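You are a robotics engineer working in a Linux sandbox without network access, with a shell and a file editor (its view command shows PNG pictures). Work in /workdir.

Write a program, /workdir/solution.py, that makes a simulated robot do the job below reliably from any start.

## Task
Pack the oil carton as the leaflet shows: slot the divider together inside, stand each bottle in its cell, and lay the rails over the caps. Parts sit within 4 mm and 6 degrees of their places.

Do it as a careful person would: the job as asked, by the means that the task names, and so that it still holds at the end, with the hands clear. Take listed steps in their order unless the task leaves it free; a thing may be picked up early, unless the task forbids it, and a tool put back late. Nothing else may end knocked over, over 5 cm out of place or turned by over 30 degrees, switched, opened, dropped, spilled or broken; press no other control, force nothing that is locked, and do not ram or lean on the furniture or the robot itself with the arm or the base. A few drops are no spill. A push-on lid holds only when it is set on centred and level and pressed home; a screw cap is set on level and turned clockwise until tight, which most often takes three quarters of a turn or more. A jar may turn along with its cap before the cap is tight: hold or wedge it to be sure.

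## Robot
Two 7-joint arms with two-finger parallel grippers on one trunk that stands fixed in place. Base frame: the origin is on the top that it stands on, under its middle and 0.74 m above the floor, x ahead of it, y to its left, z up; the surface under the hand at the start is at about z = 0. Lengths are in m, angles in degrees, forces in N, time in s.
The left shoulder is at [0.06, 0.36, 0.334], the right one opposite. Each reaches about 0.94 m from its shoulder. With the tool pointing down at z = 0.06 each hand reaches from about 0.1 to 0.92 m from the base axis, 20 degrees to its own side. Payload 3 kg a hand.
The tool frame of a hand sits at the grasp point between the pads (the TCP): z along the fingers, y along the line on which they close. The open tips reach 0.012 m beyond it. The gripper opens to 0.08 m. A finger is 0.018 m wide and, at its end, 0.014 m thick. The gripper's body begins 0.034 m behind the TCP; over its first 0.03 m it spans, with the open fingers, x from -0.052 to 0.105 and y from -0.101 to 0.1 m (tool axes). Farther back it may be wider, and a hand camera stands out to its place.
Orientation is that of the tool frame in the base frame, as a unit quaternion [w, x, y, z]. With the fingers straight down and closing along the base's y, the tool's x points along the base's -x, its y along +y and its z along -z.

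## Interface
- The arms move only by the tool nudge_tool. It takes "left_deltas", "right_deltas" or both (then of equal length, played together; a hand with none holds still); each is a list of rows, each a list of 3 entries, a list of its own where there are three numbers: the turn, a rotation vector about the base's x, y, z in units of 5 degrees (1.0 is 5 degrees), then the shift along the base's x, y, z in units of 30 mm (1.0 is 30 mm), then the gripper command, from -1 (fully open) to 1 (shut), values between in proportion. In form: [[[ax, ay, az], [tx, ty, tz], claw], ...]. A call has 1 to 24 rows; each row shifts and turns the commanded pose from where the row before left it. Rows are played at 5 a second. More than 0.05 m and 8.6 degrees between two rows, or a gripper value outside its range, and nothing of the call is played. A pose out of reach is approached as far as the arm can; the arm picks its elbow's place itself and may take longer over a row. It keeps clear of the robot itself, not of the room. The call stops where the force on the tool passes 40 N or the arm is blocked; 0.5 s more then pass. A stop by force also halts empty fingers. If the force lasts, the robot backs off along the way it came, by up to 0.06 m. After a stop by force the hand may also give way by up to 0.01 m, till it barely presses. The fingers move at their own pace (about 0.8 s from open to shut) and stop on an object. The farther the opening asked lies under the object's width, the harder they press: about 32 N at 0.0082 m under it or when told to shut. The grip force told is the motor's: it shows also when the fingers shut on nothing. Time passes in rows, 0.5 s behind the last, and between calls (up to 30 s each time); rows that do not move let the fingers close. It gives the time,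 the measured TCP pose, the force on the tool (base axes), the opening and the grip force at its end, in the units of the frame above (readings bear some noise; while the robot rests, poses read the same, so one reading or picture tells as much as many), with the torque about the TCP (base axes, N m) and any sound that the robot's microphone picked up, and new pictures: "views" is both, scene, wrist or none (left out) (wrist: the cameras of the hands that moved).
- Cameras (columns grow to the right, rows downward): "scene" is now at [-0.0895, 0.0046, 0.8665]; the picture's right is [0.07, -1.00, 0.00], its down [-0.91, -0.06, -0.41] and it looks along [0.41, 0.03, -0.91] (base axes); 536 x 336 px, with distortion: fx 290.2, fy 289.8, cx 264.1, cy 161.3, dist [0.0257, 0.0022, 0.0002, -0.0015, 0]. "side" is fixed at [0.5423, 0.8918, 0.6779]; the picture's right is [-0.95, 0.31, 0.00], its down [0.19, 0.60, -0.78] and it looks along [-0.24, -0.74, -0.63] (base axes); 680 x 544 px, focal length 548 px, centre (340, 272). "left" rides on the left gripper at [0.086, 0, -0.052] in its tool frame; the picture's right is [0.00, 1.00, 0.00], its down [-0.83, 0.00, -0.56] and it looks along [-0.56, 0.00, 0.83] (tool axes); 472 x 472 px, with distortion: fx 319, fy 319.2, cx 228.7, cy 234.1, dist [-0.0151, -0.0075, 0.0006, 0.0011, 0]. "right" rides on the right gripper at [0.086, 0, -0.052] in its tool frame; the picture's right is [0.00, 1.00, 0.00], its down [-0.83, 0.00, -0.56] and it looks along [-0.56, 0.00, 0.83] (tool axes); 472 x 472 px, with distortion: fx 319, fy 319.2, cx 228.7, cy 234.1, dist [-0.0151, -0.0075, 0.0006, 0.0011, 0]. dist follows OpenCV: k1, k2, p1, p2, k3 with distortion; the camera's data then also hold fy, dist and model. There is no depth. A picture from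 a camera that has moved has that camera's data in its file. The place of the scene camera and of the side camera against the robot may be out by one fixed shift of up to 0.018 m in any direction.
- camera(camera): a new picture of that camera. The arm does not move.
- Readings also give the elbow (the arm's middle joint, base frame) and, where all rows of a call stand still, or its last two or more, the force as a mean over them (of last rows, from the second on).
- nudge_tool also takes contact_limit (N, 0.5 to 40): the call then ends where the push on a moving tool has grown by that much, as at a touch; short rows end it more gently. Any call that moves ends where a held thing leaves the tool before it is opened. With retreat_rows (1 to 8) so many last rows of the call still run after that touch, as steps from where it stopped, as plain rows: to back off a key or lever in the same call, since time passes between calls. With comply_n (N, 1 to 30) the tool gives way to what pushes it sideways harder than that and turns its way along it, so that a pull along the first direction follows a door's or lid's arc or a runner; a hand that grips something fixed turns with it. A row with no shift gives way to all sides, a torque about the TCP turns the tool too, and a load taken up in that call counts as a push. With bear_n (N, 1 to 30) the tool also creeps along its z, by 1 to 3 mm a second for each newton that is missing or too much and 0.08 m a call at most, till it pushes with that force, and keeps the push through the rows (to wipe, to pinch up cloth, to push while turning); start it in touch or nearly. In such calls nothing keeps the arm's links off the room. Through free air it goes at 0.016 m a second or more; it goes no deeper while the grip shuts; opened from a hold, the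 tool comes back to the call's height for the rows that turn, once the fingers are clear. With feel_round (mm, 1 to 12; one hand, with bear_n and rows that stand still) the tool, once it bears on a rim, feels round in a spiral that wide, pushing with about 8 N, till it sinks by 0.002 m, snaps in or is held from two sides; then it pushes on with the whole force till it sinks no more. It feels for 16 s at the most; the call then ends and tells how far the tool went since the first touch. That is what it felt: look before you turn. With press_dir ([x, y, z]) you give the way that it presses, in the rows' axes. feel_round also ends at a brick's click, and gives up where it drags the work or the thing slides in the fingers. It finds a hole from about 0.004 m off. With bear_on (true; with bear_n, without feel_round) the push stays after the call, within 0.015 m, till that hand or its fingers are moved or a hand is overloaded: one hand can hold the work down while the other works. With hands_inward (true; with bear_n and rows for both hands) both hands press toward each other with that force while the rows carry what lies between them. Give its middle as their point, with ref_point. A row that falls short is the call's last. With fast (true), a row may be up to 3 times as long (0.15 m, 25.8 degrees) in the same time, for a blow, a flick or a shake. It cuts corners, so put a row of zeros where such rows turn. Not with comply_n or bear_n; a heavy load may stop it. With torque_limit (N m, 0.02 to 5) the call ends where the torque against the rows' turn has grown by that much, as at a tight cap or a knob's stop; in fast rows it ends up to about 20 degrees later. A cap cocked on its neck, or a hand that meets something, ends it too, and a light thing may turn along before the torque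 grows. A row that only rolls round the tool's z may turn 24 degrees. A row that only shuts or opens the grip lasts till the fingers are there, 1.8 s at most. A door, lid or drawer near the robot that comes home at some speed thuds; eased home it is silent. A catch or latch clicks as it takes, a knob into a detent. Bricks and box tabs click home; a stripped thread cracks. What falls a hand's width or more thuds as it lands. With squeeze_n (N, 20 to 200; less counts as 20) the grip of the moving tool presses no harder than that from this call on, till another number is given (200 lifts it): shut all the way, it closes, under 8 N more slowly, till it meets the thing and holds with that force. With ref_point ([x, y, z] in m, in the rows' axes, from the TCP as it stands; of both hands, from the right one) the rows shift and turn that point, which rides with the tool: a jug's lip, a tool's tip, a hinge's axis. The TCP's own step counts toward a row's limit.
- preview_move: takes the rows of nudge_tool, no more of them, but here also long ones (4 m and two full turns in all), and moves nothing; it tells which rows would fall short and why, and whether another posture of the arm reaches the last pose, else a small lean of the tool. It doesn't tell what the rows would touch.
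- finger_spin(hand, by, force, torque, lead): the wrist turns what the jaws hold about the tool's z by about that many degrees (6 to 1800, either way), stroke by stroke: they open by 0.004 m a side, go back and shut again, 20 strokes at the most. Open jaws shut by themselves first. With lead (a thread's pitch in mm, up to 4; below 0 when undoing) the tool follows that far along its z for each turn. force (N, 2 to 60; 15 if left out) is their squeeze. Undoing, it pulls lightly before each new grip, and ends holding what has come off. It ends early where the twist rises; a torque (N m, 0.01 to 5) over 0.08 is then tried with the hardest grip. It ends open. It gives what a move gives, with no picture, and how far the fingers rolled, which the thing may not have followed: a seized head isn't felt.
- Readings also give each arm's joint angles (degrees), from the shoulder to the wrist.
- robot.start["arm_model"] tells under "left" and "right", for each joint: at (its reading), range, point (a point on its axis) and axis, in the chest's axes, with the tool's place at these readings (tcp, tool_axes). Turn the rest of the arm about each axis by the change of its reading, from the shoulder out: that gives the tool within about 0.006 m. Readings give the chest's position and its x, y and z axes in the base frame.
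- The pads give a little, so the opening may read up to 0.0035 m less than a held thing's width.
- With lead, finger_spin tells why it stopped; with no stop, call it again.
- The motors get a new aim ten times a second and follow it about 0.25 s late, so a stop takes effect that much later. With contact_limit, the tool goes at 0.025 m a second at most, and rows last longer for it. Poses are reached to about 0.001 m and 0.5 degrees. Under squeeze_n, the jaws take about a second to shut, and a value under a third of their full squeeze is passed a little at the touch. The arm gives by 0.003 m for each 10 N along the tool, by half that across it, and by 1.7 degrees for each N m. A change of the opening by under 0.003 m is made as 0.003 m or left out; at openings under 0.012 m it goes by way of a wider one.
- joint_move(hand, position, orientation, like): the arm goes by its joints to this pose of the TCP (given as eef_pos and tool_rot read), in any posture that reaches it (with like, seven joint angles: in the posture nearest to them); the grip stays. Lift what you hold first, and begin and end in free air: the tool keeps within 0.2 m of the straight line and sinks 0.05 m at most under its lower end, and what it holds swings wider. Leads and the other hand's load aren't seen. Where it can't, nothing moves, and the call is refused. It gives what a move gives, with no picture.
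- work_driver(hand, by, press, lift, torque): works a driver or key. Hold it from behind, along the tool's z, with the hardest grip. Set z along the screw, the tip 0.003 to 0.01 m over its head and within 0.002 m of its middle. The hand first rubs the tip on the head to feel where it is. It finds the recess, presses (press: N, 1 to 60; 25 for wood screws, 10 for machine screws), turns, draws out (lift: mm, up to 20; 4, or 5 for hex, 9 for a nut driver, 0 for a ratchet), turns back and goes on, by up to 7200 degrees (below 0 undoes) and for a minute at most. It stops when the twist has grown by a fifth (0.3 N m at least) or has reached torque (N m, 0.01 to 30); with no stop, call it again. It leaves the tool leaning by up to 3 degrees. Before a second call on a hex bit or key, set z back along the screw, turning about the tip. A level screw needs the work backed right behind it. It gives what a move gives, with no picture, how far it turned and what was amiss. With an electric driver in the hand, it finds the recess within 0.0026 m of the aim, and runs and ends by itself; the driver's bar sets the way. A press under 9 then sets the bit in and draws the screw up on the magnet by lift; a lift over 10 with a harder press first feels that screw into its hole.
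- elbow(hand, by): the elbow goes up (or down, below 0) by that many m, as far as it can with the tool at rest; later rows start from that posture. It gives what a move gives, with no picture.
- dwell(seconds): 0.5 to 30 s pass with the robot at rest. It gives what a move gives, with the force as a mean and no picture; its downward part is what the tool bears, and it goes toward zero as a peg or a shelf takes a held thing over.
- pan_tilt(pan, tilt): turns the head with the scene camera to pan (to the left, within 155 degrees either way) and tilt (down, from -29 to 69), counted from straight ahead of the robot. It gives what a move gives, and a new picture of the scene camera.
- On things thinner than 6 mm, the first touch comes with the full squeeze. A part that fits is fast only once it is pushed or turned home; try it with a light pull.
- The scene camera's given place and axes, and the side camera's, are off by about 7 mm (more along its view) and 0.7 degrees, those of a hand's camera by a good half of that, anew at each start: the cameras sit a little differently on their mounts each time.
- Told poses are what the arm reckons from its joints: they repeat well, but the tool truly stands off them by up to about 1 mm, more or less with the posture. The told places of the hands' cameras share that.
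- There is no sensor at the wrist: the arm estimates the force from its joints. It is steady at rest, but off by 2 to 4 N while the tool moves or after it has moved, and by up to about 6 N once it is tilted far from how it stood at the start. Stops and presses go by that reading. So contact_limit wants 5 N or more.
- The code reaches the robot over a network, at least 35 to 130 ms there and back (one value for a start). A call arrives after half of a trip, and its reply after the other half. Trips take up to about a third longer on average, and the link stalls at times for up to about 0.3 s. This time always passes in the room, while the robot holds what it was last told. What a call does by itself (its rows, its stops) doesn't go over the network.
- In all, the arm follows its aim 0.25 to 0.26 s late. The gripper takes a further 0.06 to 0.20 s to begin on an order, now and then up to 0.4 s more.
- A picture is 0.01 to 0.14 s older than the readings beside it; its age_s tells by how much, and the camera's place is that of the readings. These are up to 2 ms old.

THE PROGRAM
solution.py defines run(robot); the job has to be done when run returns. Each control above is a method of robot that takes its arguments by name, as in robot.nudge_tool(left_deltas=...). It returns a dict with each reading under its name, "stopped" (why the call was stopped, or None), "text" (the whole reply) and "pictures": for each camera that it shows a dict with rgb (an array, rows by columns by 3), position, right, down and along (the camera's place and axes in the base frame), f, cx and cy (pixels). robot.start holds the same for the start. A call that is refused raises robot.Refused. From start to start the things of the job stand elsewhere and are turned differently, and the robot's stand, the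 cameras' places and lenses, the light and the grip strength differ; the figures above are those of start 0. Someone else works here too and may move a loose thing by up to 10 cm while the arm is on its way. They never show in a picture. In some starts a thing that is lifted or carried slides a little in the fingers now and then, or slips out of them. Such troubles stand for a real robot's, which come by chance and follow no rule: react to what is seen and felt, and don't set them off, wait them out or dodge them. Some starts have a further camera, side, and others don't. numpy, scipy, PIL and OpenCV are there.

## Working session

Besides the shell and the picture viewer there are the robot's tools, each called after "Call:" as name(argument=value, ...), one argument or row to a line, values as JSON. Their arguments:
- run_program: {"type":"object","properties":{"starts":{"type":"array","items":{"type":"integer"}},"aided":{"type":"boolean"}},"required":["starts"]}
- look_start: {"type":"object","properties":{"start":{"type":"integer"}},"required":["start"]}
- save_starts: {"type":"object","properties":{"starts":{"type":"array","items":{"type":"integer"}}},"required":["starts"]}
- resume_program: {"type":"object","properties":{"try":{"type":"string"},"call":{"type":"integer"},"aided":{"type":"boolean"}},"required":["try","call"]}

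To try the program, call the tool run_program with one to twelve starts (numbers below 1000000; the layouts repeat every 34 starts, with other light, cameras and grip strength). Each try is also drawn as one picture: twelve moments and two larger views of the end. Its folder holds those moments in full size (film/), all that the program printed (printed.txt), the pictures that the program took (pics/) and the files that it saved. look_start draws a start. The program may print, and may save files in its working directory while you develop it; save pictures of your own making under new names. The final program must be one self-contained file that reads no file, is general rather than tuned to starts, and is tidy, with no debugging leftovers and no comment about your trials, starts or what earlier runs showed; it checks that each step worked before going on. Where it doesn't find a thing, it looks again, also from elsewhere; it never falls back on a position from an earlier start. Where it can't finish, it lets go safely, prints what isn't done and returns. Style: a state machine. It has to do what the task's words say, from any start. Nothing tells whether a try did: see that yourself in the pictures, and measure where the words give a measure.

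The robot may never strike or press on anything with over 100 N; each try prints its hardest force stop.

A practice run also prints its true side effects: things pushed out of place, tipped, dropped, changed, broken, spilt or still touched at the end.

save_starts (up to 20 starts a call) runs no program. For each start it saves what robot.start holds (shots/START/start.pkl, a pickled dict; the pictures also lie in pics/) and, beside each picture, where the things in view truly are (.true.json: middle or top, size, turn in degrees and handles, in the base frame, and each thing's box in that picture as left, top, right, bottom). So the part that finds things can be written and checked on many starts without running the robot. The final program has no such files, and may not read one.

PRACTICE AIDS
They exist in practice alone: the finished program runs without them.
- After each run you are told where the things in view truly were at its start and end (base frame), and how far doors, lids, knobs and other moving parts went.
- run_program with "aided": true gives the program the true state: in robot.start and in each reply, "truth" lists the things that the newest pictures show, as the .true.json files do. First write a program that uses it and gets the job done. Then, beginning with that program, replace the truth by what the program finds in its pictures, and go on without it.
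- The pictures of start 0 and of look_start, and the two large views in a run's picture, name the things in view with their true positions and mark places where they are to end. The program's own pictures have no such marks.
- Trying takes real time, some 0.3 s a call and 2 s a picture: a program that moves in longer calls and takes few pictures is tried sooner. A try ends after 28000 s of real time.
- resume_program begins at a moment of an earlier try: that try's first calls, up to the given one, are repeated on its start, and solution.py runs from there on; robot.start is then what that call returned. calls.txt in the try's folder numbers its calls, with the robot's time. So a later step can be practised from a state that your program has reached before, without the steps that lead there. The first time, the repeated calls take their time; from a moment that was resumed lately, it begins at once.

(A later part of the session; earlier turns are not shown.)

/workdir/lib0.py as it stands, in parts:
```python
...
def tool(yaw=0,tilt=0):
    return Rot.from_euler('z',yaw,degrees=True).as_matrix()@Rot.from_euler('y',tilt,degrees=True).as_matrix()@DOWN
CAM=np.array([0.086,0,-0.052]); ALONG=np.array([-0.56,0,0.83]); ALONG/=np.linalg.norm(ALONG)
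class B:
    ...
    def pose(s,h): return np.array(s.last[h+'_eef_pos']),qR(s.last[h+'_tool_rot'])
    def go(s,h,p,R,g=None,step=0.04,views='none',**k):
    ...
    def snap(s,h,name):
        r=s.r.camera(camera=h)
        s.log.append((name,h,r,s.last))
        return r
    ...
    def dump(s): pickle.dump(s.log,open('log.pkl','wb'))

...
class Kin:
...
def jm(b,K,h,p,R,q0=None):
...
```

View /workdir/v/a.png

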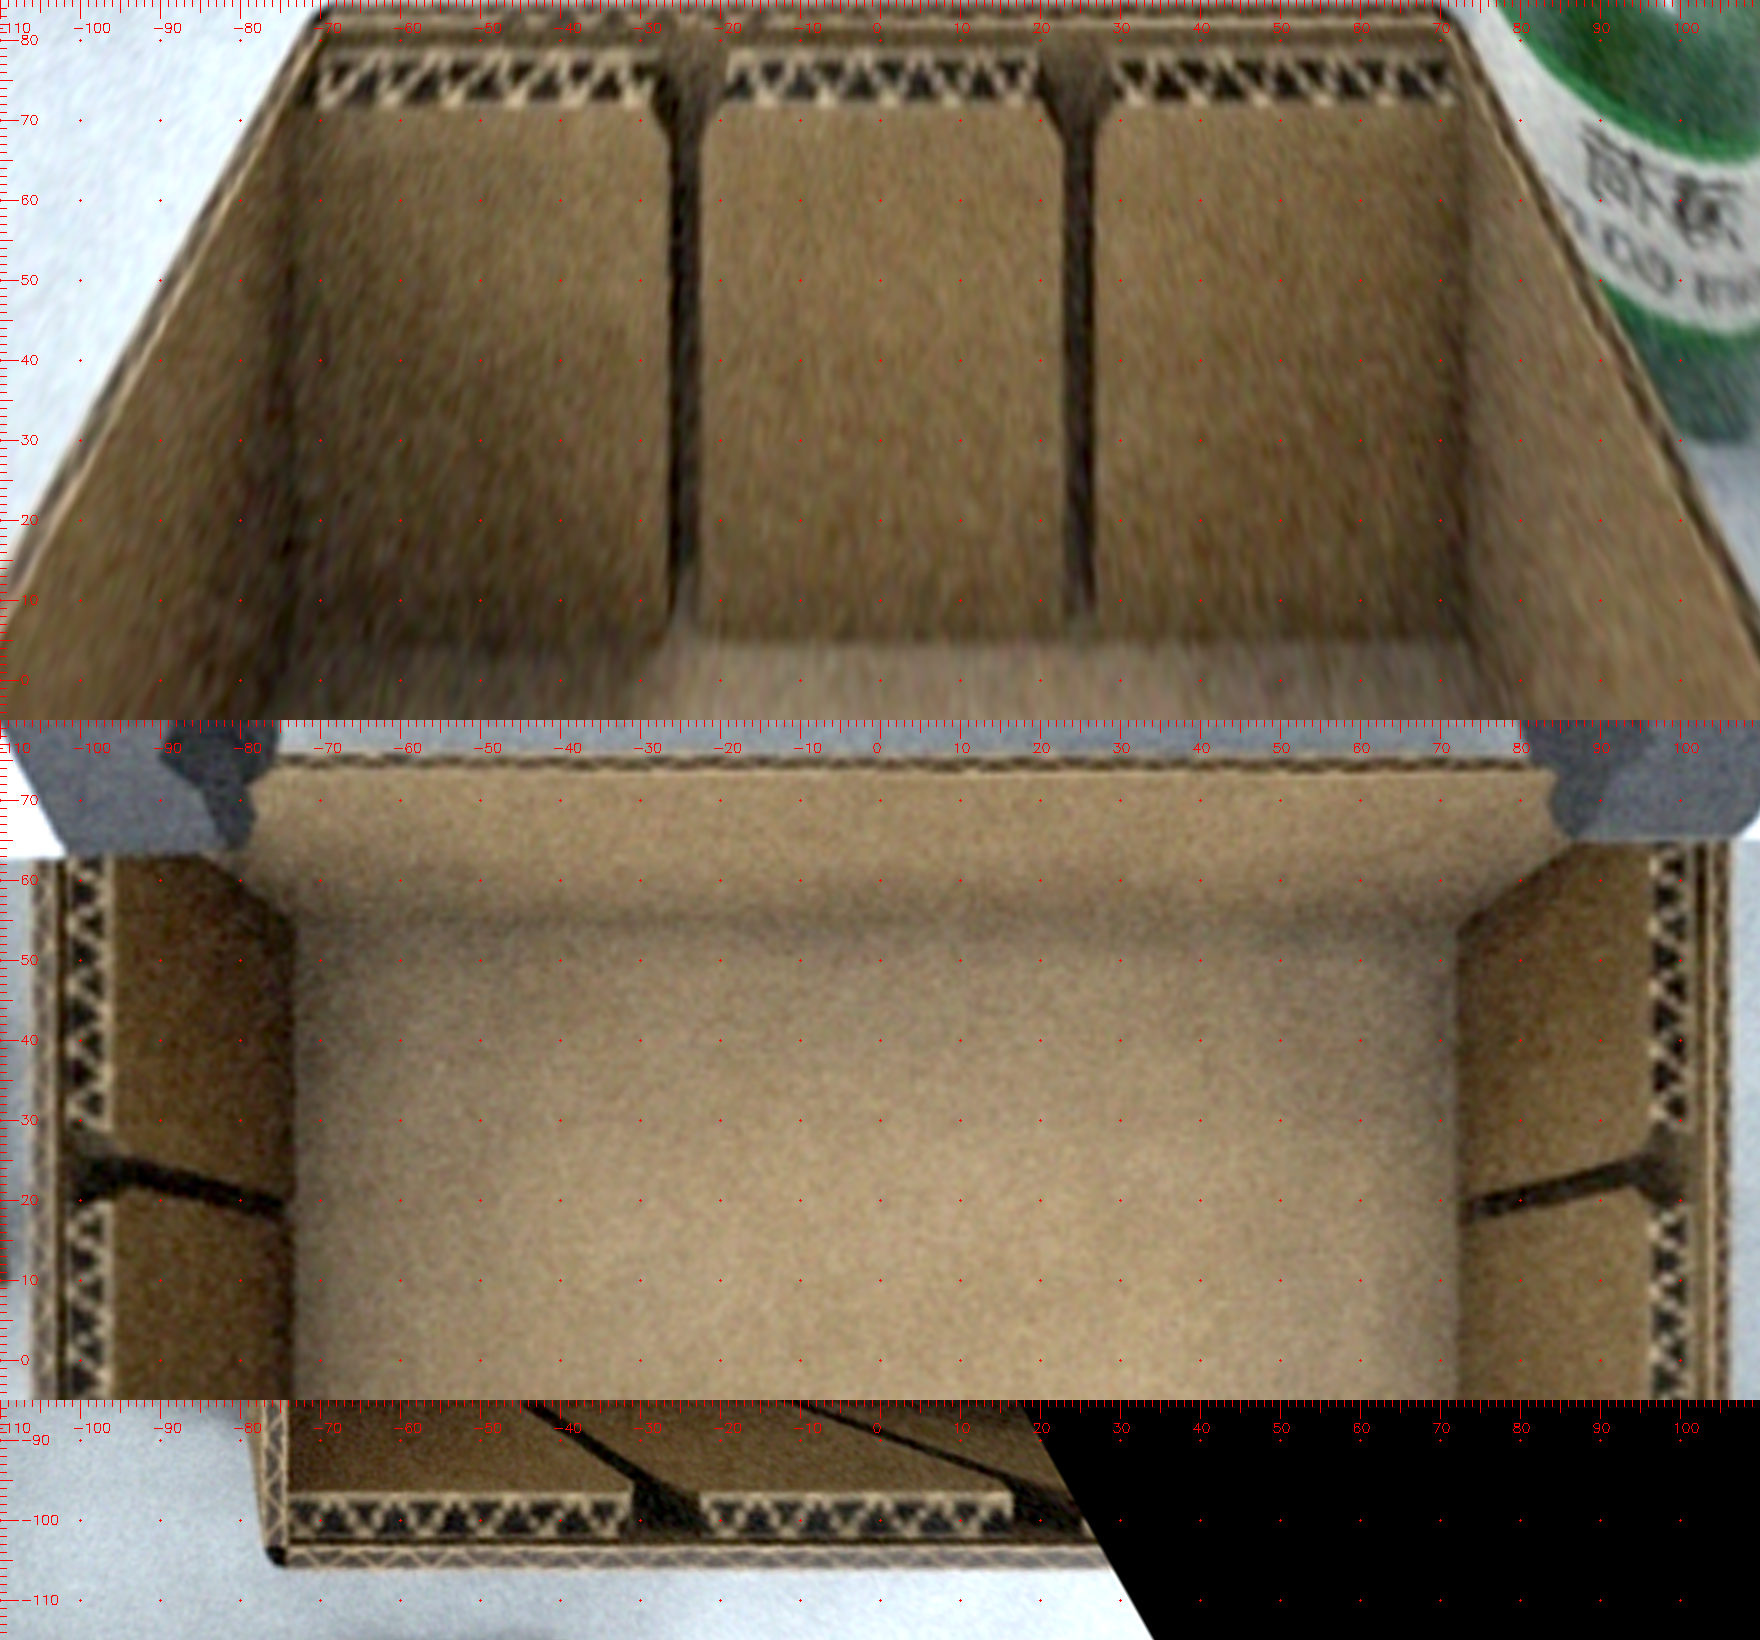

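View /workdir/v/b.png

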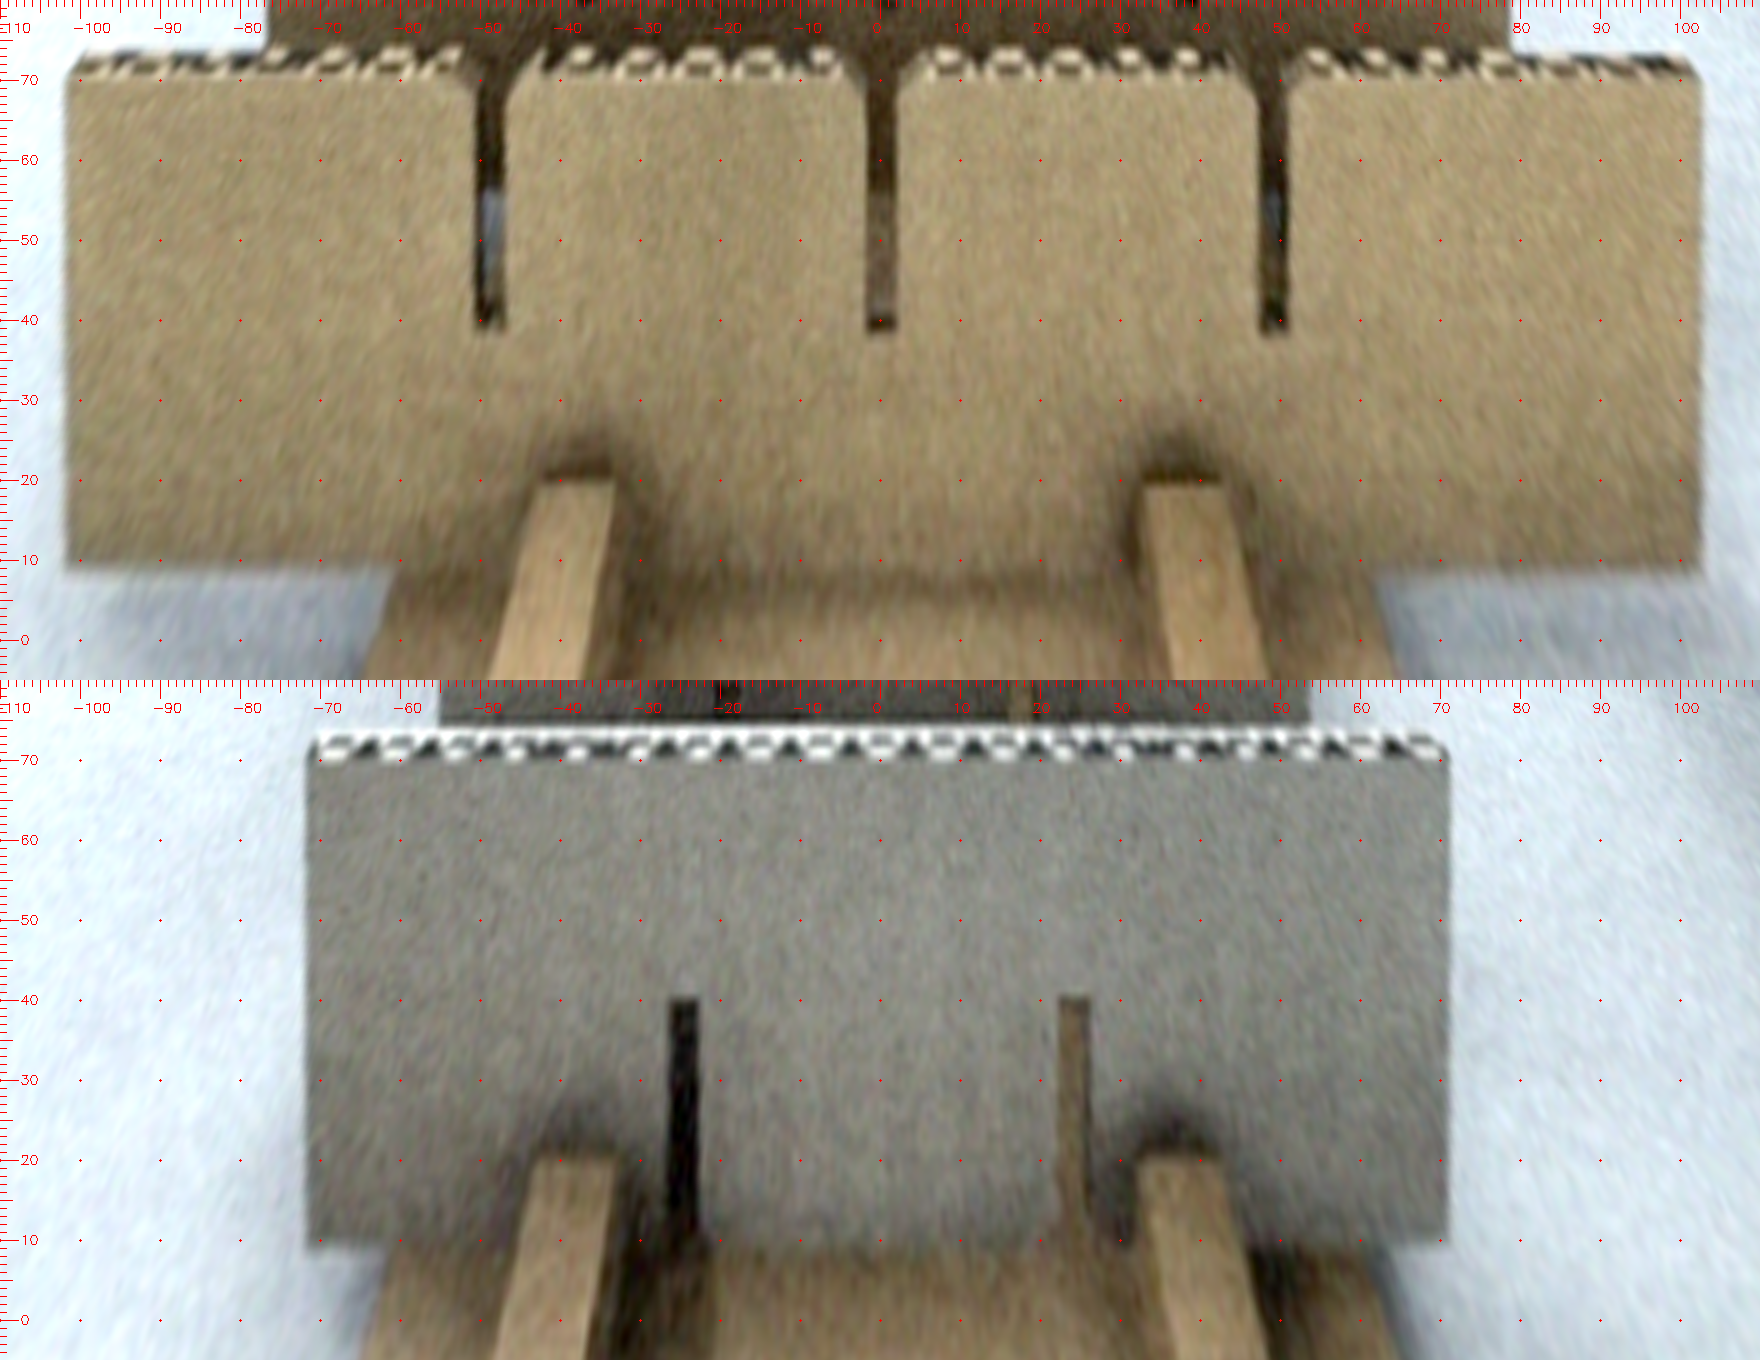

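```bash
cd /workdir
cat lib0.py > solution.py; cat >> solution.py <<'E'
def run(robot):
    sys.stdout=open('out.txt','w')
    b=B(robot); K={h:Kin(robot.start,h) for h in ('left','right')}
    T=robot.start['truth']
    C=[t for t in T if t['name']=='oil carton'][0]; c=np.array(C['centre'])
    S=[t for t in T if 'strip' in t['name']]
    for h in K:
        p,R=b.pose(h); b.go(h,np.r_[p[:2]-[.05,0],0.42],R)
    park={'left':[0.3,0.62,0.45],'right':[0.3,-0.62,0.45]}
    def look(h,tg,dist,yaw,tilt,name):
        R=tool(yaw,tilt); cam=np.array(tg)-dist*R@ALONG
        if jm(b,K[h],h,cam-R@CAM,R): b.snap(h,name)
    jm(b,K['left'],'left',park['left'],tool(0))
    for h in ('right','left'):
        sg=-1 if h=='right' else 1
        for i,(x,y) in enumerate([(0.33,0.55),(0.42,0.27),(0.25,0.02)]):
            look(h,[x,sg*y,0],0.55,0,34,'s%d'%i)
        look(h,c*[1,1,0],0.32,-sg*20,34,'c0')
        look(h,c*[1,1,0],0.32,-sg*140,20,'c1')
        if h=='right': jm(b,K[h],h,park[h],tool(0))
    h='left'
    yaw=(S[2]['yaw']+90)%180-90
    look(h,S[2]['centre'],0.28,yaw,34,'rack')
    for k,off in ((4,0.0245),(0,0)):
        yaw=(S[k]['yaw']+90)%180-90; R=tool(yaw); g=np.array(S[k]['centre'])+R[:,0]*off; g[2]=0.066
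        if not jm(b,K[h],h,g+[0,0,.14],R): continue
        b.snap(h,'pre%d'%k)
        b.go(h,g+[0,0,.04],R,g=0.35); b.snap(h,'near%d'%k)
        b.go(h,g,R,step=.02); b.go(h,g,R,g=1); b.snap(h,'grip%d'%k)
        b.go(h,g+[0,0,.1],R,step=.02); b.snap(h,'up%d'%k)
        b.go(h,g+[0,0,.0],R,step=.02); b.snap(h,'down%d'%k)
        b.go(h,g,R,g=0.35); b.go(h,g+[0,0,.14],R)
    b.dump(); sys.stdout.close()
    sys.stdout=sys.__stdout__
E
```

```text
(no output)
```

Call:
run_program(
  starts=[35,37,38,40,43,45,46,58,62,63,66,67],
  aided=true,
)

```text
start 35: the program ran to its end; ended at 43 s after 40 calls; force stops 0; side effects: none; picture: runs/005_start35/film.png
truly, at the start (base frame, m): oil carton middle [0.176, 0.051, 0.038], turned -74.0 degrees; short strip middle [0.339, 0.239, 0.039], turned -177.0 degrees; short strip middle [0.337, 0.274, 0.039], turned -177.0 degrees; short strip middle [0.335, 0.309, 0.039], turned -177.0 degrees; long strip middle [0.333, 0.344, 0.039], turned -177.0 degrees; long strip middle [0.331, 0.379, 0.039], turned -177.0 degrees; blue oil bottle middle [0.359, -0.15, 0.048], turned -179.0 degrees; green oil bottle middle [0.088, -0.125, 0.048], turned 178.0 degrees; green oil bottle middle [0.454, -0.37, 0.048], turned 146.0 degrees; blue oil bottle middle [0.484, -0.001, 0.048], turned -111.0 degrees; orange oil bottle middle [0.147, -0.208, 0.048], turned -4.0 degrees; orange oil bottle middle [0.33, -0.225, 0.048], turned -142.0 degrees; orange oil bottle middle [0.499, -0.25, 0.048], turned -102.0 degrees; orange oil bottle middle [0.177, -0.304, 0.048], turned -97.0 degrees; blue oil bottle middle [0.362, 0.017, 0.048], turned -43.0 degrees; green oil bottle middle [0.347, 0.144, 0.048], turned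 -176.0 degrees
truly, at the end (base frame, m): oil carton middle [0.176, 0.051, 0.038], turned -74.0 degrees; short strip middle [0.34, 0.242, 0.039], turned -177.0 degrees; short strip middle [0.337, 0.274, 0.039], turned -177.0 degrees; short strip middle [0.335, 0.309, 0.039], turned -177.0 degrees; long strip middle [0.333, 0.344, 0.039], turned -177.0 degrees; long strip middle [0.331, 0.379, 0.039], turned -177.0 degrees; blue oil bottle middle [0.359, -0.15, 0.048], turned -179.0 degrees; green oil bottle middle [0.088, -0.125, 0.048], turned 178.0 degrees; green oil bottle middle [0.454, -0.37, 0.048], turned 146.0 degrees; blue oil bottle middle [0.484, -0.001, 0.048], turned -111.0 degrees; orange oil bottle middle [0.147, -0.208, 0.048], turned -4.0 degrees; orange oil bottle middle [0.33, -0.225, 0.048], turned -142.0 degrees; orange oil bottle middle [0.499, -0.25, 0.048], turned -102.0 degrees; orange oil bottle middle [0.177, -0.304, 0.048], turned -97.0 degrees; blue oil bottle middle [0.362, 0.017, 0.048], turned -43.0 degrees; green oil bottle middle [0.347, 0.144, 0.048], turned -176.0 degrees

start 37: the program ran to its end; ended at 59 s after 52 calls; force stops 0; side effects: none; picture: runs/005_start37/film.png
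truly, at the start (base frame, m): oil carton middle [0.37, 0.066, 0.038], turned 2.0 degrees; short strip middle [0.374, 0.185, 0.039], turned -176.0 degrees; short strip middle [0.371, 0.22, 0.039], turned -176.0 degrees; short strip middle [0.369, 0.255, 0.039], turned -176.0 degrees; long strip middle [0.366, 0.29, 0.039], turned -176.0 degrees; long strip middle [0.363, 0.325, 0.039], turned -176.0 degrees; blue oil bottle middle [0.301, -0.234, 0.048], turned 91.0 degrees; green oil bottle middle [0.539, -0.337, 0.048], turned 127.0 degrees; green oil bottle middle [0.065, -0.162, 0.048], turned 48.0 degrees; blue oil bottle middle [0.255, -0.087, 0.048], turned 28.0 degrees; orange oil bottle middle [0.203, -0.4, 0.048], turned 132.0 degrees; orange oil bottle middle [0.081, -0.061, 0.048], turned -81.0 degrees; orange oil bottle middle [0.393, -0.263, 0.048], turned 154.0 degrees; orange oil bottle middle [0.154, -0.229, 0.048], turned -47.0 degrees; blue oil bottle middle [0.477, -0.089, 0.048], turned -125.0 degrees; green oil bottle middle [0.175, -0.065, 0.048], turned -141.0 degrees
truly, at the end (base frame, m): oil carton middle [0.37, 0.066, 0.038], turned 2.0 degrees; short strip middle [0.375, 0.186, 0.039], turned -176.0 degrees; short strip middle [0.372, 0.221, 0.039], turned -176.0 degrees; short strip middle [0.37, 0.256, 0.039], turned -177.0 degrees; long strip middle [0.367, 0.291, 0.039], turned -176.0 degrees; long strip middle [0.364, 0.325, 0.039], turned -176.0 degrees; blue oil bottle middle [0.301, -0.234, 0.048], turned 91.0 degrees; green oil bottle middle [0.539, -0.337, 0.048], turned 127.0 degrees; green oil bottle middle [0.065, -0.162, 0.048], turned 48.0 degrees; blue oil bottle middle [0.255, -0.087, 0.048], turned 28.0 degrees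; orange oil bottle middle [0.203, -0.4, 0.048], turned 132.0 degrees; orange oil bottle middle [0.081, -0.061, 0.048], turned -81.0 degrees; orange oil bottle middle [0.393, -0.263, 0.048], turned 154.0 degrees; orange oil bottle middle [0.154, -0.229, 0.048], turned -47.0 degrees; blue oil bottle middle [0.477, -0.089, 0.048], turned -125.0 degrees; green oil bottle middle [0.175, -0.065, 0.048], turned -141.0 degrees

start 38: the program ran to its end; ended at 64 s after 52 calls; force stops 0; side effects: none; picture: runs/005_start38/film.png
truly, at the start (base frame, m): oil carton middle [0.305, 0.015, 0.038], turned -92.0 degrees; short strip middle [0.369, 0.177, 0.039], turned -177.0 degrees; short strip middle [0.368, 0.212, 0.039], turned -177.0 degrees; short strip middle [0.366, 0.247, 0.039], turned -177.0 degrees; long strip middle [0.364, 0.282, 0.039], turned -177.0 degrees; long strip middle [0.363, 0.317, 0.039], turned -177.0 degrees; blue oil bottle middle [0.185, -0.346, 0.048], turned -6.0 degrees; green oil bottle middle [0.176, 0.104, 0.048], turned 80.0 degrees; green oil bottle middle [0.439, -0.11, 0.048], turned -173.0 degrees; blue oil bottle middle [0.406, -0.178, 0.048], turned -22.0 degrees; orange oil bottle middle [0.349, -0.311, 0.048], turned -153.0 degrees; orange oil bottle middle [0.171, -0.193, 0.048], turned -19.0 degrees; orange oil bottle middle [0.086, -0.198, 0.048], turned -57.0 degrees; orange oil bottle middle [0.502, -0.247, 0.048], turned 105.0 degrees; blue oil bottle middle [0.243, -0.245, 0.048], turned -132.0 degrees; green oil bottle middle [0.5, -0.362, 0.048], turned 171.0 degrees
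truly, at the end (base frame, m): oil carton middle [0.305, 0.015, 0.038], turned -92.0 degrees; short strip middle [0.37, 0.177, 0.039], turned -177.0 degrees; short strip middle [0.368, 0.212, 0.039], turned -177.0 degrees; short strip middle [0.367, 0.247, 0.039], turned -177.0 degrees; long strip middle [0.365, 0.282, 0.039], turned -177.0 degrees; long strip middle [0.363, 0.317, 0.039], turned -177.0 degrees; blue oil bottle middle [0.185, -0.346, 0.048], turned -6.0 degrees; green oil bottle middle [0.176, 0.104, 0.048], turned 80.0 degrees; green oil bottle middle [0.439, -0.11, 0.048], turned -173.0 degrees; blue oil bottle middle [0.406, -0.178, 0.048], turned -22.0 degrees; orange oil bottle middle [0.349, -0.311, 0.048], turned -153.0 degrees; orange oil bottle middle [0.171, -0.193, 0.048], turned -19.0 degrees; orange oil bottle middle [0.086, -0.198, 0.048], turned -57.0 degrees; orange oil bottle middle [0.502, -0.247, 0.048], turned 105.0 degrees; blue oil bottle middle [0.243, -0.245, 0.048], turned -132.0 degrees; green oil bottle middle [0.5, -0.362, 0.048], turned 171.0 degrees

start 40: the program ran to its end; ended at 58 s after 52 calls; force stops 0; side effects: none; picture: runs/005_start40/film.png
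truly, at the start (base frame, m): oil carton middle [0.205, 0.016, 0.038], turned 16.0 degrees; short strip middle [0.402, 0.169, 0.039], turned 178.0 degrees; short strip middle [0.403, 0.204, 0.039], turned 178.0 degrees; short strip middle [0.404, 0.239, 0.039], turned 178.0 degrees; long strip middle [0.406, 0.274, 0.039], turned 178.0 degrees; long strip middle [0.407, 0.309, 0.039], turned 178.0 degrees; blue oil bottle middle [0.473, 0.099, 0.048], turned 146.0 degrees; green oil bottle middle [0.196, -0.411, 0.048], turned -148.0 degrees; green oil bottle middle [0.414, -0.129, 0.048], turned -39.0 degrees; blue oil bottle middle [0.341, -0.136, 0.048], turned -155.0 degrees; orange oil bottle middle [0.155, -0.233, 0.048], turned 57.0 degrees; orange oil bottle middle [0.406, -0.221, 0.048], turned 119.0 degrees; orange oil bottle middle [0.478, 0.016, 0.048], turned 158.0 degrees; orange oil bottle middle [0.321, -0.229, 0.048], turned 135.0 degrees; blue oil bottle middle [0.533, -0.254, 0.048], turned 2.0 degrees; green oil bottle middle [0.357, -0.395, 0.048], turned 37.0 degrees
truly, at the end (base frame, m): oil carton middle [0.205, 0.016, 0.038], turned 16.0 degrees; short strip middle [0.406, 0.169, 0.039], turned 178.0 degrees; short strip middle [0.407, 0.204, 0.039], turned 178.0 degrees; short strip middle [0.408, 0.239, 0.039], turned 178.0 degrees; long strip middle [0.41, 0.274, 0.039], turned 178.0 degrees; long strip middle [0.409, 0.309, 0.039], turned 178.0 degrees; blue oil bottle middle [0.473, 0.099, 0.048], turned 146.0 degrees; green oil bottle middle [0.196, -0.411, 0.048], turned -148.0 degrees; green oil bottle middle [0.414, -0.129, 0.048], turned -39.0 degrees; blue oil bottle middle [0.341, -0.136, 0.048], turned -155.0 degrees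; orange oil bottle middle [0.155, -0.233, 0.048], turned 57.0 degrees; orange oil bottle middle [0.406, -0.221, 0.048], turned 119.0 degrees; orange oil bottle middle [0.478, 0.016, 0.048], turned 158.0 degrees; orange oil bottle middle [0.321, -0.229, 0.048], turned 135.0 degrees; blue oil bottle middle [0.533, -0.254, 0.048], turned 2.0 degrees; green oil bottle middle [0.357, -0.395, 0.048], turned 37.0 degrees

start 43: the program ran to its end; ended at 48 s after 40 calls; force stops 0; side effects: none; picture: runs/005_start43/film.png
truly, at the start (base frame, m): oil carton middle [0.314, 0.02, 0.038], turned -90.0 degrees; short strip middle [0.329, 0.169, 0.039], turned -173.0 degrees; short strip middle [0.325, 0.204, 0.039], turned -173.0 degrees; short strip middle [0.32, 0.239, 0.039], turned -173.0 degrees; long strip middle [0.316, 0.274, 0.039], turned -173.0 degrees; long strip middle [0.312, 0.308, 0.039], turned -173.0 degrees; blue oil bottle middle [0.1, -0.178, 0.048], turned -41.0 degrees; green oil bottle middle [0.101, -0.042, 0.048], turned 74.0 degrees; green oil bottle middle [0.265, -0.168, 0.048], turned -175.0 degrees; blue oil bottle middle [0.432, -0.215, 0.048], turned 1.0 degrees; orange oil bottle middle [0.218, -0.329, 0.048], turned -105.0 degrees; orange oil bottle middle [0.311, -0.458, 0.048], turned -177.0 degrees; orange oil bottle middle [0.484, -0.136, 0.048], turned -98.0 degrees; orange oil bottle middle [0.414, -0.405, 0.048], turned 112.0 degrees; blue oil bottle middle [0.509, -0.21, 0.048], turned 45.0 degrees; green oil bottle middle [0.207, -0.233, 0.048], turned -17.0 degrees
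truly, at the end (base frame, m): oil carton middle [0.314, 0.02, 0.038], turned -90.0 degrees; short strip middle [0.328, 0.171, 0.039], turned -173.0 degrees; short strip middle [0.325, 0.204, 0.039], turned -173.0 degrees; short strip middle [0.32, 0.238, 0.039], turned -173.0 degrees; long strip middle [0.316, 0.273, 0.039], turned -173.0 degrees; long strip middle [0.312, 0.308, 0.039], turned -173.0 degrees; blue oil bottle middle [0.1, -0.178, 0.048], turned -41.0 degrees; green oil bottle middle [0.101, -0.042, 0.048], turned 74.0 degrees; green oil bottle middle [0.265, -0.168, 0.048], turned -175.0 degrees; blue oil bottle middle [0.432, -0.215, 0.048], turned 1.0 degrees; orange oil bottle middle [0.218, -0.329, 0.048], turned -105.0 degrees; orange oil bottle middle [0.311, -0.458, 0.048], turned -177.0 degrees; orange oil bottle middle [0.484, -0.136, 0.048], turned -98.0 degrees; orange oil bottle middle [0.414, -0.405, 0.048], turned 112.0 degrees; blue oil bottle middle [0.509, -0.21, 0.048], turned 45.0 degrees; green oil bottle middle [0.207, -0.233, 0.048], turned -17.0 degrees

start 45: the program ran to its end; ended at 48 s after 39 calls; force stops 0; side effects: none; picture: runs/005_start45/film.png
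truly, at the start (base frame, m): oil carton middle [0.156, 0.158, 0.038], turned 177.0 degrees; short strip middle [0.334, 0.323, 0.039], turned -171.0 degrees; short strip middle [0.329, 0.357, 0.039], turned -171.0 degrees; short strip middle [0.324, 0.392, 0.039], turned -171.0 degrees; long strip middle [0.318, 0.426, 0.039], turned -171.0 degrees; long strip middle [0.313, 0.461, 0.039], turned -171.0 degrees; blue oil bottle middle [0.482, -0.134, 0.048], turned 10.0 degrees; green oil bottle middle [0.377, -0.022, 0.048], turned 7.0 degrees; green oil bottle middle [0.37, -0.14, 0.048], turned -103.0 degrees; blue oil bottle middle [0.379, 0.091, 0.048], turned -131.0 degrees; orange oil bottle middle [0.302, -0.052, 0.048], turned 27.0 degrees; orange oil bottle middle [0.305, 0.022, 0.048], turned 50.0 degrees; orange oil bottle middle [0.028, -0.092, 0.048], turned 11.0 degrees; orange oil bottle middle [0.314, -0.269, 0.048], turned -64.0 degrees; blue oil bottle middle [0.348, 0.256, 0.048], turned -175.0 degrees; green oil bottle middle [0.089, 0.016, 0.048], turned 98.0 degrees
truly, at the end (base frame, m): oil carton middle [0.156, 0.158, 0.038], turned 177.0 degrees; short strip middle [0.335, 0.324, 0.039], turned -171.0 degrees; short strip middle [0.329, 0.358, 0.039], turned -171.0 degrees; short strip middle [0.324, 0.393, 0.039], turned -171.0 degrees; long strip middle [0.318, 0.427, 0.039], turned -171.0 degrees; long strip middle [0.313, 0.462, 0.039], turned -171.0 degrees; blue oil bottle middle [0.482, -0.134, 0.048], turned 10.0 degrees; green oil bottle middle [0.377, -0.022, 0.048], turned 7.0 degrees; green oil bottle middle [0.37, -0.14, 0.048], turned -103.0 degrees; blue oil bottle middle [0.379, 0.091, 0.048], turned -131.0 degrees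; orange oil bottle middle [0.302, -0.052, 0.048], turned 27.0 degrees; orange oil bottle middle [0.305, 0.022, 0.048], turned 50.0 degrees; orange oil bottle middle [0.028, -0.092, 0.048], turned 11.0 degrees; orange oil bottle middle [0.314, -0.269, 0.048], turned -64.0 degrees; blue oil bottle middle [0.348, 0.256, 0.048], turned -175.0 degrees; green oil bottle middle [0.089, 0.016, 0.048], turned 98.0 degrees

start 46: the program ran to its end; ended at 54 s after 52 calls; force stops 0; side effects: none; picture: runs/005_start46/film.png
truly, at the start (base frame, m): oil carton middle [0.264, 0.17, 0.038], turned -90.0 degrees; short strip middle [0.318, 0.329, 0.039], turned 161.0 degrees; short strip middle [0.33, 0.362, 0.039], turned 161.0 degrees; short strip middle [0.341, 0.395, 0.039], turned 161.0 degrees; long strip middle [0.352, 0.429, 0.039], turned 161.0 degrees; long strip middle [0.364, 0.462, 0.039], turned 161.0 degrees; blue oil bottle middle [0.285, 0.017, 0.048], turned -145.0 degrees; green oil bottle middle [0.124, 0.133, 0.048], turned -94.0 degrees; green oil bottle middle [0.399, 0.081, 0.048], turned 60.0 degrees; blue oil bottle middle [0.428, 0.23, 0.048], turned -149.0 degrees; orange oil bottle middle [0.074, -0.082, 0.048], turned -110.0 degrees; orange oil bottle middle [0.285, -0.064, 0.048], turned -163.0 degrees; orange oil bottle middle [0.178, -0.031, 0.048], turned 71.0 degrees; orange oil bottle middle [0.529, -0.123, 0.048], turned -31.0 degrees; blue oil bottle middle [0.512, -0.206, 0.048], turned 138.0 degrees; green oil bottle middle [0.243, -0.133, 0.048], turned 112.0 degrees
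truly, at the end (base frame, m): oil carton middle [0.264, 0.17, 0.038], turned -90.0 degrees; short strip middle [0.319, 0.33, 0.039], turned 161.0 degrees; short strip middle [0.33, 0.363, 0.039], turned 161.0 degrees; short strip middle [0.342, 0.396, 0.039], turned 161.0 degrees; long strip middle [0.353, 0.429, 0.039], turned 161.0 degrees; long strip middle [0.364, 0.463, 0.039], turned 161.0 degrees; blue oil bottle middle [0.285, 0.017, 0.048], turned -145.0 degrees; green oil bottle middle [0.124, 0.133, 0.048], turned -94.0 degrees; green oil bottle middle [0.399, 0.081, 0.048], turned 60.0 degrees; blue oil bottle middle [0.428, 0.23, 0.048], turned -149.0 degrees; orange oil bottle middle [0.074, -0.082, 0.048], turned -110.0 degrees; orange oil bottle middle [0.285, -0.064, 0.048], turned -163.0 degrees; orange oil bottle middle [0.178, -0.031, 0.048], turned 71.0 degrees; orange oil bottle middle [0.529, -0.123, 0.048], turned -31.0 degrees; blue oil bottle middle [0.512, -0.206, 0.048], turned 138.0 degrees; green oil bottle middle [0.243, -0.133, 0.048], turned 112.0 degrees

start 58: the program ran to its end; ended at 45 s after 40 calls; force stops 0; side effects: none; picture: runs/005_start58/film.png
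truly, at the start (base frame, m): oil carton middle [0.323, -0.049, 0.038], turned -93.0 degrees; short strip middle [0.312, 0.141, 0.039], turned -153.0 degrees; short strip middle [0.296, 0.172, 0.039], turned -153.0 degrees; short strip middle [0.28, 0.204, 0.039], turned -153.0 degrees; long strip middle [0.264, 0.235, 0.039], turned -153.0 degrees; long strip middle [0.249, 0.266, 0.039], turned -153.0 degrees; blue oil bottle middle [0.321, -0.203, 0.048], turned -27.0 degrees; green oil bottle middle [0.463, 0.06, 0.048], turned -146.0 degrees; green oil bottle middle [0.423, -0.338, 0.048], turned 175.0 degrees; blue oil bottle middle [0.188, 0.054, 0.048], turned 6.0 degrees; orange oil bottle middle [0.411, -0.213, 0.048], turned -47.0 degrees; orange oil bottle middle [0.25, -0.281, 0.048], turned 36.0 degrees; orange oil bottle middle [0.521, -0.395, 0.048], turned -100.0 degrees; orange oil bottle middle [0.069, -0.23, 0.048], turned 101.0 degrees; blue oil bottle middle [0.445, -0.144, 0.048], turned 8.0 degrees; green oil bottle middle [0.557, -0.31, 0.048], turned -152.0 degrees
truly, at the end (base frame, m): oil carton middle [0.323, -0.049, 0.038], turned -93.0 degrees; short strip middle [0.311, 0.14, 0.039], turned -153.0 degrees; short strip middle [0.296, 0.172, 0.039], turned -153.0 degrees; short strip middle [0.28, 0.203, 0.039], turned -153.0 degrees; long strip middle [0.265, 0.234, 0.039], turned -153.0 degrees; long strip middle [0.249, 0.266, 0.039], turned -153.0 degrees; blue oil bottle middle [0.321, -0.203, 0.048], turned -27.0 degrees; green oil bottle middle [0.463, 0.06, 0.048], turned -146.0 degrees; green oil bottle middle [0.423, -0.338, 0.048], turned 175.0 degrees; blue oil bottle middle [0.188, 0.054, 0.048], turned 6.0 degrees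; orange oil bottle middle [0.411, -0.213, 0.048], turned -47.0 degrees; orange oil bottle middle [0.25, -0.281, 0.048], turned 36.0 degrees; orange oil bottle middle [0.521, -0.395, 0.048], turned -100.0 degrees; orange oil bottle middle [0.069, -0.23, 0.048], turned 101.0 degrees; blue oil bottle middle [0.445, -0.144, 0.048], turned 8.0 degrees; green oil bottle middle [0.557, -0.31, 0.048], turned -152.0 degrees

start 62: the program ran to its end; ended at 57 s after 52 calls; force stops 0; side effects: none; picture: runs/005_start62/film.png
truly, at the start (base frame, m): oil carton middle [0.308, -0.181, 0.038], turned -92.0 degrees; short strip middle [0.287, -0.024, 0.039], turned 180.0 degrees; short strip middle [0.287, 0.011, 0.039], turned 180.0 degrees; short strip middle [0.287, 0.046, 0.039], turned 180.0 degrees; long strip middle [0.287, 0.081, 0.039], turned 180.0 degrees; long strip middle [0.287, 0.116, 0.039], turned 180.0 degrees; blue oil bottle middle [0.443, -0.173, 0.048], turned -174.0 degrees; green oil bottle middle [0.224, -0.35, 0.048], turned 43.0 degrees; green oil bottle middle [0.391, -0.448, 0.048], turned -39.0 degrees; blue oil bottle middle [0.426, -0.253, 0.048], turned 89.0 degrees; orange oil bottle middle [0.156, -0.49, 0.048], turned -135.0 degrees; orange oil bottle middle [0.235, -0.466, 0.048], turned -148.0 degrees; orange oil bottle middle [0.566, -0.423, 0.048], turned 105.0 degrees; orange oil bottle middle [0.543, -0.592, 0.048], turned -142.0 degrees; blue oil bottle middle [0.402, -0.355, 0.048], turned 56.0 degrees; green oil bottle middle [0.432, -0.018, 0.048], turned -158.0 degrees
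truly, at the end (base frame, m): oil carton middle [0.308, -0.181, 0.038], turned -92.0 degrees; short strip middle [0.287, -0.024, 0.039], turned 180.0 degrees; short strip middle [0.287, 0.011, 0.039], turned 180.0 degrees; short strip middle [0.287, 0.046, 0.039], turned 180.0 degrees; long strip middle [0.287, 0.081, 0.039], turned 180.0 degrees; long strip middle [0.287, 0.116, 0.039], turned 180.0 degrees; blue oil bottle middle [0.443, -0.173, 0.048], turned -174.0 degrees; green oil bottle middle [0.224, -0.35, 0.048], turned 43.0 degrees; green oil bottle middle [0.391, -0.448, 0.048], turned -39.0 degrees; blue oil bottle middle [0.426, -0.253, 0.048], turned 89.0 degrees; orange oil bottle middle [0.156, -0.49, 0.048], turned -135.0 degrees; orange oil bottle middle [0.235, -0.466, 0.048], turned -148.0 degrees; orange oil bottle middle [0.566, -0.423, 0.048], turned 105.0 degrees; orange oil bottle middle [0.543, -0.592, 0.048], turned -142.0 degrees; blue oil bottle middle [0.402, -0.355, 0.048], turned 56.0 degrees; green oil bottle middle [0.432, -0.018, 0.048], turned -158.0 degrees

start 63: the program ran to its end; ended at 33 s after 28 calls; force stops 0; side effects: none; picture: runs/005_start63/film.png
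truly, at the start (base frame, m): oil carton middle [0.264, 0.17, 0.038], turned -90.0 degrees; short strip middle [0.282, 0.327, 0.039], turned -164.0 degrees; short strip middle [0.273, 0.36, 0.039], turned -164.0 degrees; short strip middle [0.263, 0.394, 0.039], turned -164.0 degrees; long strip middle [0.253, 0.428, 0.039], turned -164.0 degrees; long strip middle [0.243, 0.461, 0.039], turned -164.0 degrees; blue oil bottle middle [0.232, -0.025, 0.048], turned 33.0 degrees; green oil bottle middle [0.012, 0.103, 0.048], turned -76.0 degrees; green oil bottle middle [0.147, -0.033, 0.048], turned -165.0 degrees; blue oil bottle middle [0.409, 0.048, 0.048], turned 78.0 degrees; orange oil bottle middle [0.084, -0.185, 0.048], turned 47.0 degrees; orange oil bottle middle [0.403, -0.036, 0.048], turned 171.0 degrees; orange oil bottle middle [0.553, -0.17, 0.048], turned -137.0 degrees; orange oil bottle middle [0.474, -0.152, 0.048], turned 55.0 degrees; blue oil bottle middle [0.288, -0.111, 0.048], turned 164.0 degrees; green oil bottle middle [0.397, 0.171, 0.048], turned 26.0 degrees
truly, at the end (base frame, m): oil carton middle [0.264, 0.17, 0.038], turned -90.0 degrees; short strip middle [0.282, 0.327, 0.039], turned -164.0 degrees; short strip middle [0.273, 0.36, 0.039], turned -164.0 degrees; short strip middle [0.263, 0.394, 0.039], turned -164.0 degrees; long strip middle [0.253, 0.428, 0.039], turned -164.0 degrees; long strip middle [0.243, 0.461, 0.039], turned -164.0 degrees; blue oil bottle middle [0.232, -0.025, 0.048], turned 33.0 degrees; green oil bottle middle [0.012, 0.103, 0.048], turned -76.0 degrees; green oil bottle middle [0.147, -0.033, 0.048], turned -165.0 degrees; blue oil bottle middle [0.409, 0.048, 0.048], turned 78.0 degrees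; orange oil bottle middle [0.084, -0.185, 0.048], turned 47.0 degrees; orange oil bottle middle [0.403, -0.036, 0.048], turned 171.0 degrees; orange oil bottle middle [0.553, -0.17, 0.048], turned -137.0 degrees; orange oil bottle middle [0.474, -0.152, 0.048], turned 55.0 degrees; blue oil bottle middle [0.288, -0.111, 0.048], turned 164.0 degrees; green oil bottle middle [0.397, 0.171, 0.048], turned 26.0 degrees

start 66: the program ran to its end; ended at 58 s after 52 calls; force stops 0; side effects: none; picture: runs/005_start66/film.png
truly, at the start (base frame, m): oil carton middle [0.245, 0.054, 0.038], turned -1.0 degrees; short strip middle [0.344, 0.183, 0.039], turned -178.0 degrees; short strip middle [0.342, 0.218, 0.039], turned -178.0 degrees; short strip middle [0.341, 0.253, 0.039], turned -178.0 degrees; long strip middle [0.339, 0.288, 0.039], turned -178.0 degrees; long strip middle [0.338, 0.323, 0.039], turned -178.0 degrees; blue oil bottle middle [0.057, -0.084, 0.048], turned 59.0 degrees; green oil bottle middle [0.405, -0.174, 0.048], turned 165.0 degrees; green oil bottle middle [0.447, -0.098, 0.048], turned -78.0 degrees; blue oil bottle middle [0.26, -0.151, 0.048], turned 152.0 degrees; orange oil bottle middle [0.358, -0.259, 0.048], turned -7.0 degrees; orange oil bottle middle [0.454, 0.014, 0.048], turned 163.0 degrees; orange oil bottle middle [0.484, -0.213, 0.048], turned -90.0 degrees; orange oil bottle middle [0.208, -0.065, 0.048], turned 177.0 degrees; blue oil bottle middle [0.152, -0.277, 0.048], turned 28.0 degrees; green oil bottle middle [0.459, 0.112, 0.048], turned 13.0 degrees
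truly, at the end (base frame, m): oil carton middle [0.245, 0.054, 0.038], turned -1.0 degrees; short strip middle [0.344, 0.183, 0.039], turned -178.0 degrees; short strip middle [0.342, 0.218, 0.039], turned -178.0 degrees; short strip middle [0.341, 0.253, 0.039], turned -178.0 degrees; long strip middle [0.339, 0.288, 0.039], turned -178.0 degrees; long strip middle [0.338, 0.323, 0.039], turned -178.0 degrees; blue oil bottle middle [0.057, -0.084, 0.048], turned 59.0 degrees; green oil bottle middle [0.405, -0.174, 0.048], turned 165.0 degrees; green oil bottle middle [0.447, -0.098, 0.048], turned -78.0 degrees; blue oil bottle middle [0.26, -0.151, 0.048], turned 152.0 degrees; orange oil bottle middle [0.358, -0.259, 0.048], turned -7.0 degrees; orange oil bottle middle [0.454, 0.014, 0.048], turned 163.0 degrees; orange oil bottle middle [0.484, -0.213, 0.048], turned -90.0 degrees; orange oil bottle middle [0.208, -0.065, 0.048], turned 177.0 degrees; blue oil bottle middle [0.152, -0.277, 0.048], turned 28.0 degrees; green oil bottle middle [0.459, 0.112, 0.048], turned 13.0 degrees

start 67: the program ran to its end; ended at 46 s after 40 calls; force stops 0; side effects: none; picture: runs/005_start67/film.png
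truly, at the start (base frame, m): oil carton middle [0.227, -0.041, 0.038], turned -180.0 degrees; short strip middle [0.337, 0.194, 0.039], turned -180.0 degrees; short strip middle [0.337, 0.229, 0.039], turned -180.0 degrees; short strip middle [0.337, 0.264, 0.039], turned -180.0 degrees; long strip middle [0.337, 0.299, 0.039], turned -180.0 degrees; long strip middle [0.337, 0.334, 0.039], turned -180.0 degrees; blue oil bottle middle [0.229, 0.146, 0.048], turned -176.0 degrees; green oil bottle middle [0.255, -0.187, 0.048], turned 124.0 degrees; green oil bottle middle [0.041, -0.091, 0.048], turned 95.0 degrees; blue oil bottle middle [0.329, 0.119, 0.048], turned 76.0 degrees; orange oil bottle middle [0.259, -0.275, 0.048], turned -149.0 degrees; orange oil bottle middle [0.387, -0.1, 0.048], turned 48.0 degrees; orange oil bottle middle [0.56, -0.23, 0.048], turned 16.0 degrees; orange oil bottle middle [0.48, -0.176, 0.048], turned 76.0 degrees; blue oil bottle middle [0.221, -0.401, 0.048], turned 136.0 degrees; green oil bottle middle [0.38, -0.247, 0.048], turned -84.0 degrees
truly, at the end (base frame, m): oil carton middle [0.227, -0.041, 0.038], turned -180.0 degrees; short strip middle [0.338, 0.196, 0.039], turned 180.0 degrees; short strip middle [0.337, 0.229, 0.039], turned 180.0 degrees; short strip middle [0.337, 0.264, 0.039], turned 180.0 degrees; long strip middle [0.337, 0.299, 0.039], turned 180.0 degrees; long strip middle [0.337, 0.334, 0.039], turned 180.0 degrees; blue oil bottle middle [0.229, 0.146, 0.048], turned -176.0 degrees; green oil bottle middle [0.255, -0.187, 0.048], turned 124.0 degrees; green oil bottle middle [0.041, -0.091, 0.048], turned 95.0 degrees; blue oil bottle middle [0.329, 0.119, 0.048], turned 76.0 degrees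; orange oil bottle middle [0.259, -0.275, 0.048], turned -149.0 degrees; orange oil bottle middle [0.387, -0.1, 0.048], turned 48.0 degrees; orange oil bottle middle [0.56, -0.23, 0.048], turned 16.0 degrees; orange oil bottle middle [0.48, -0.176, 0.048], turned 76.0 degrees; blue oil bottle middle [0.221, -0.401, 0.048], turned 136.0 degrees; green oil bottle middle [0.38, -0.247, 0.048], turned -84.0 degrees
```

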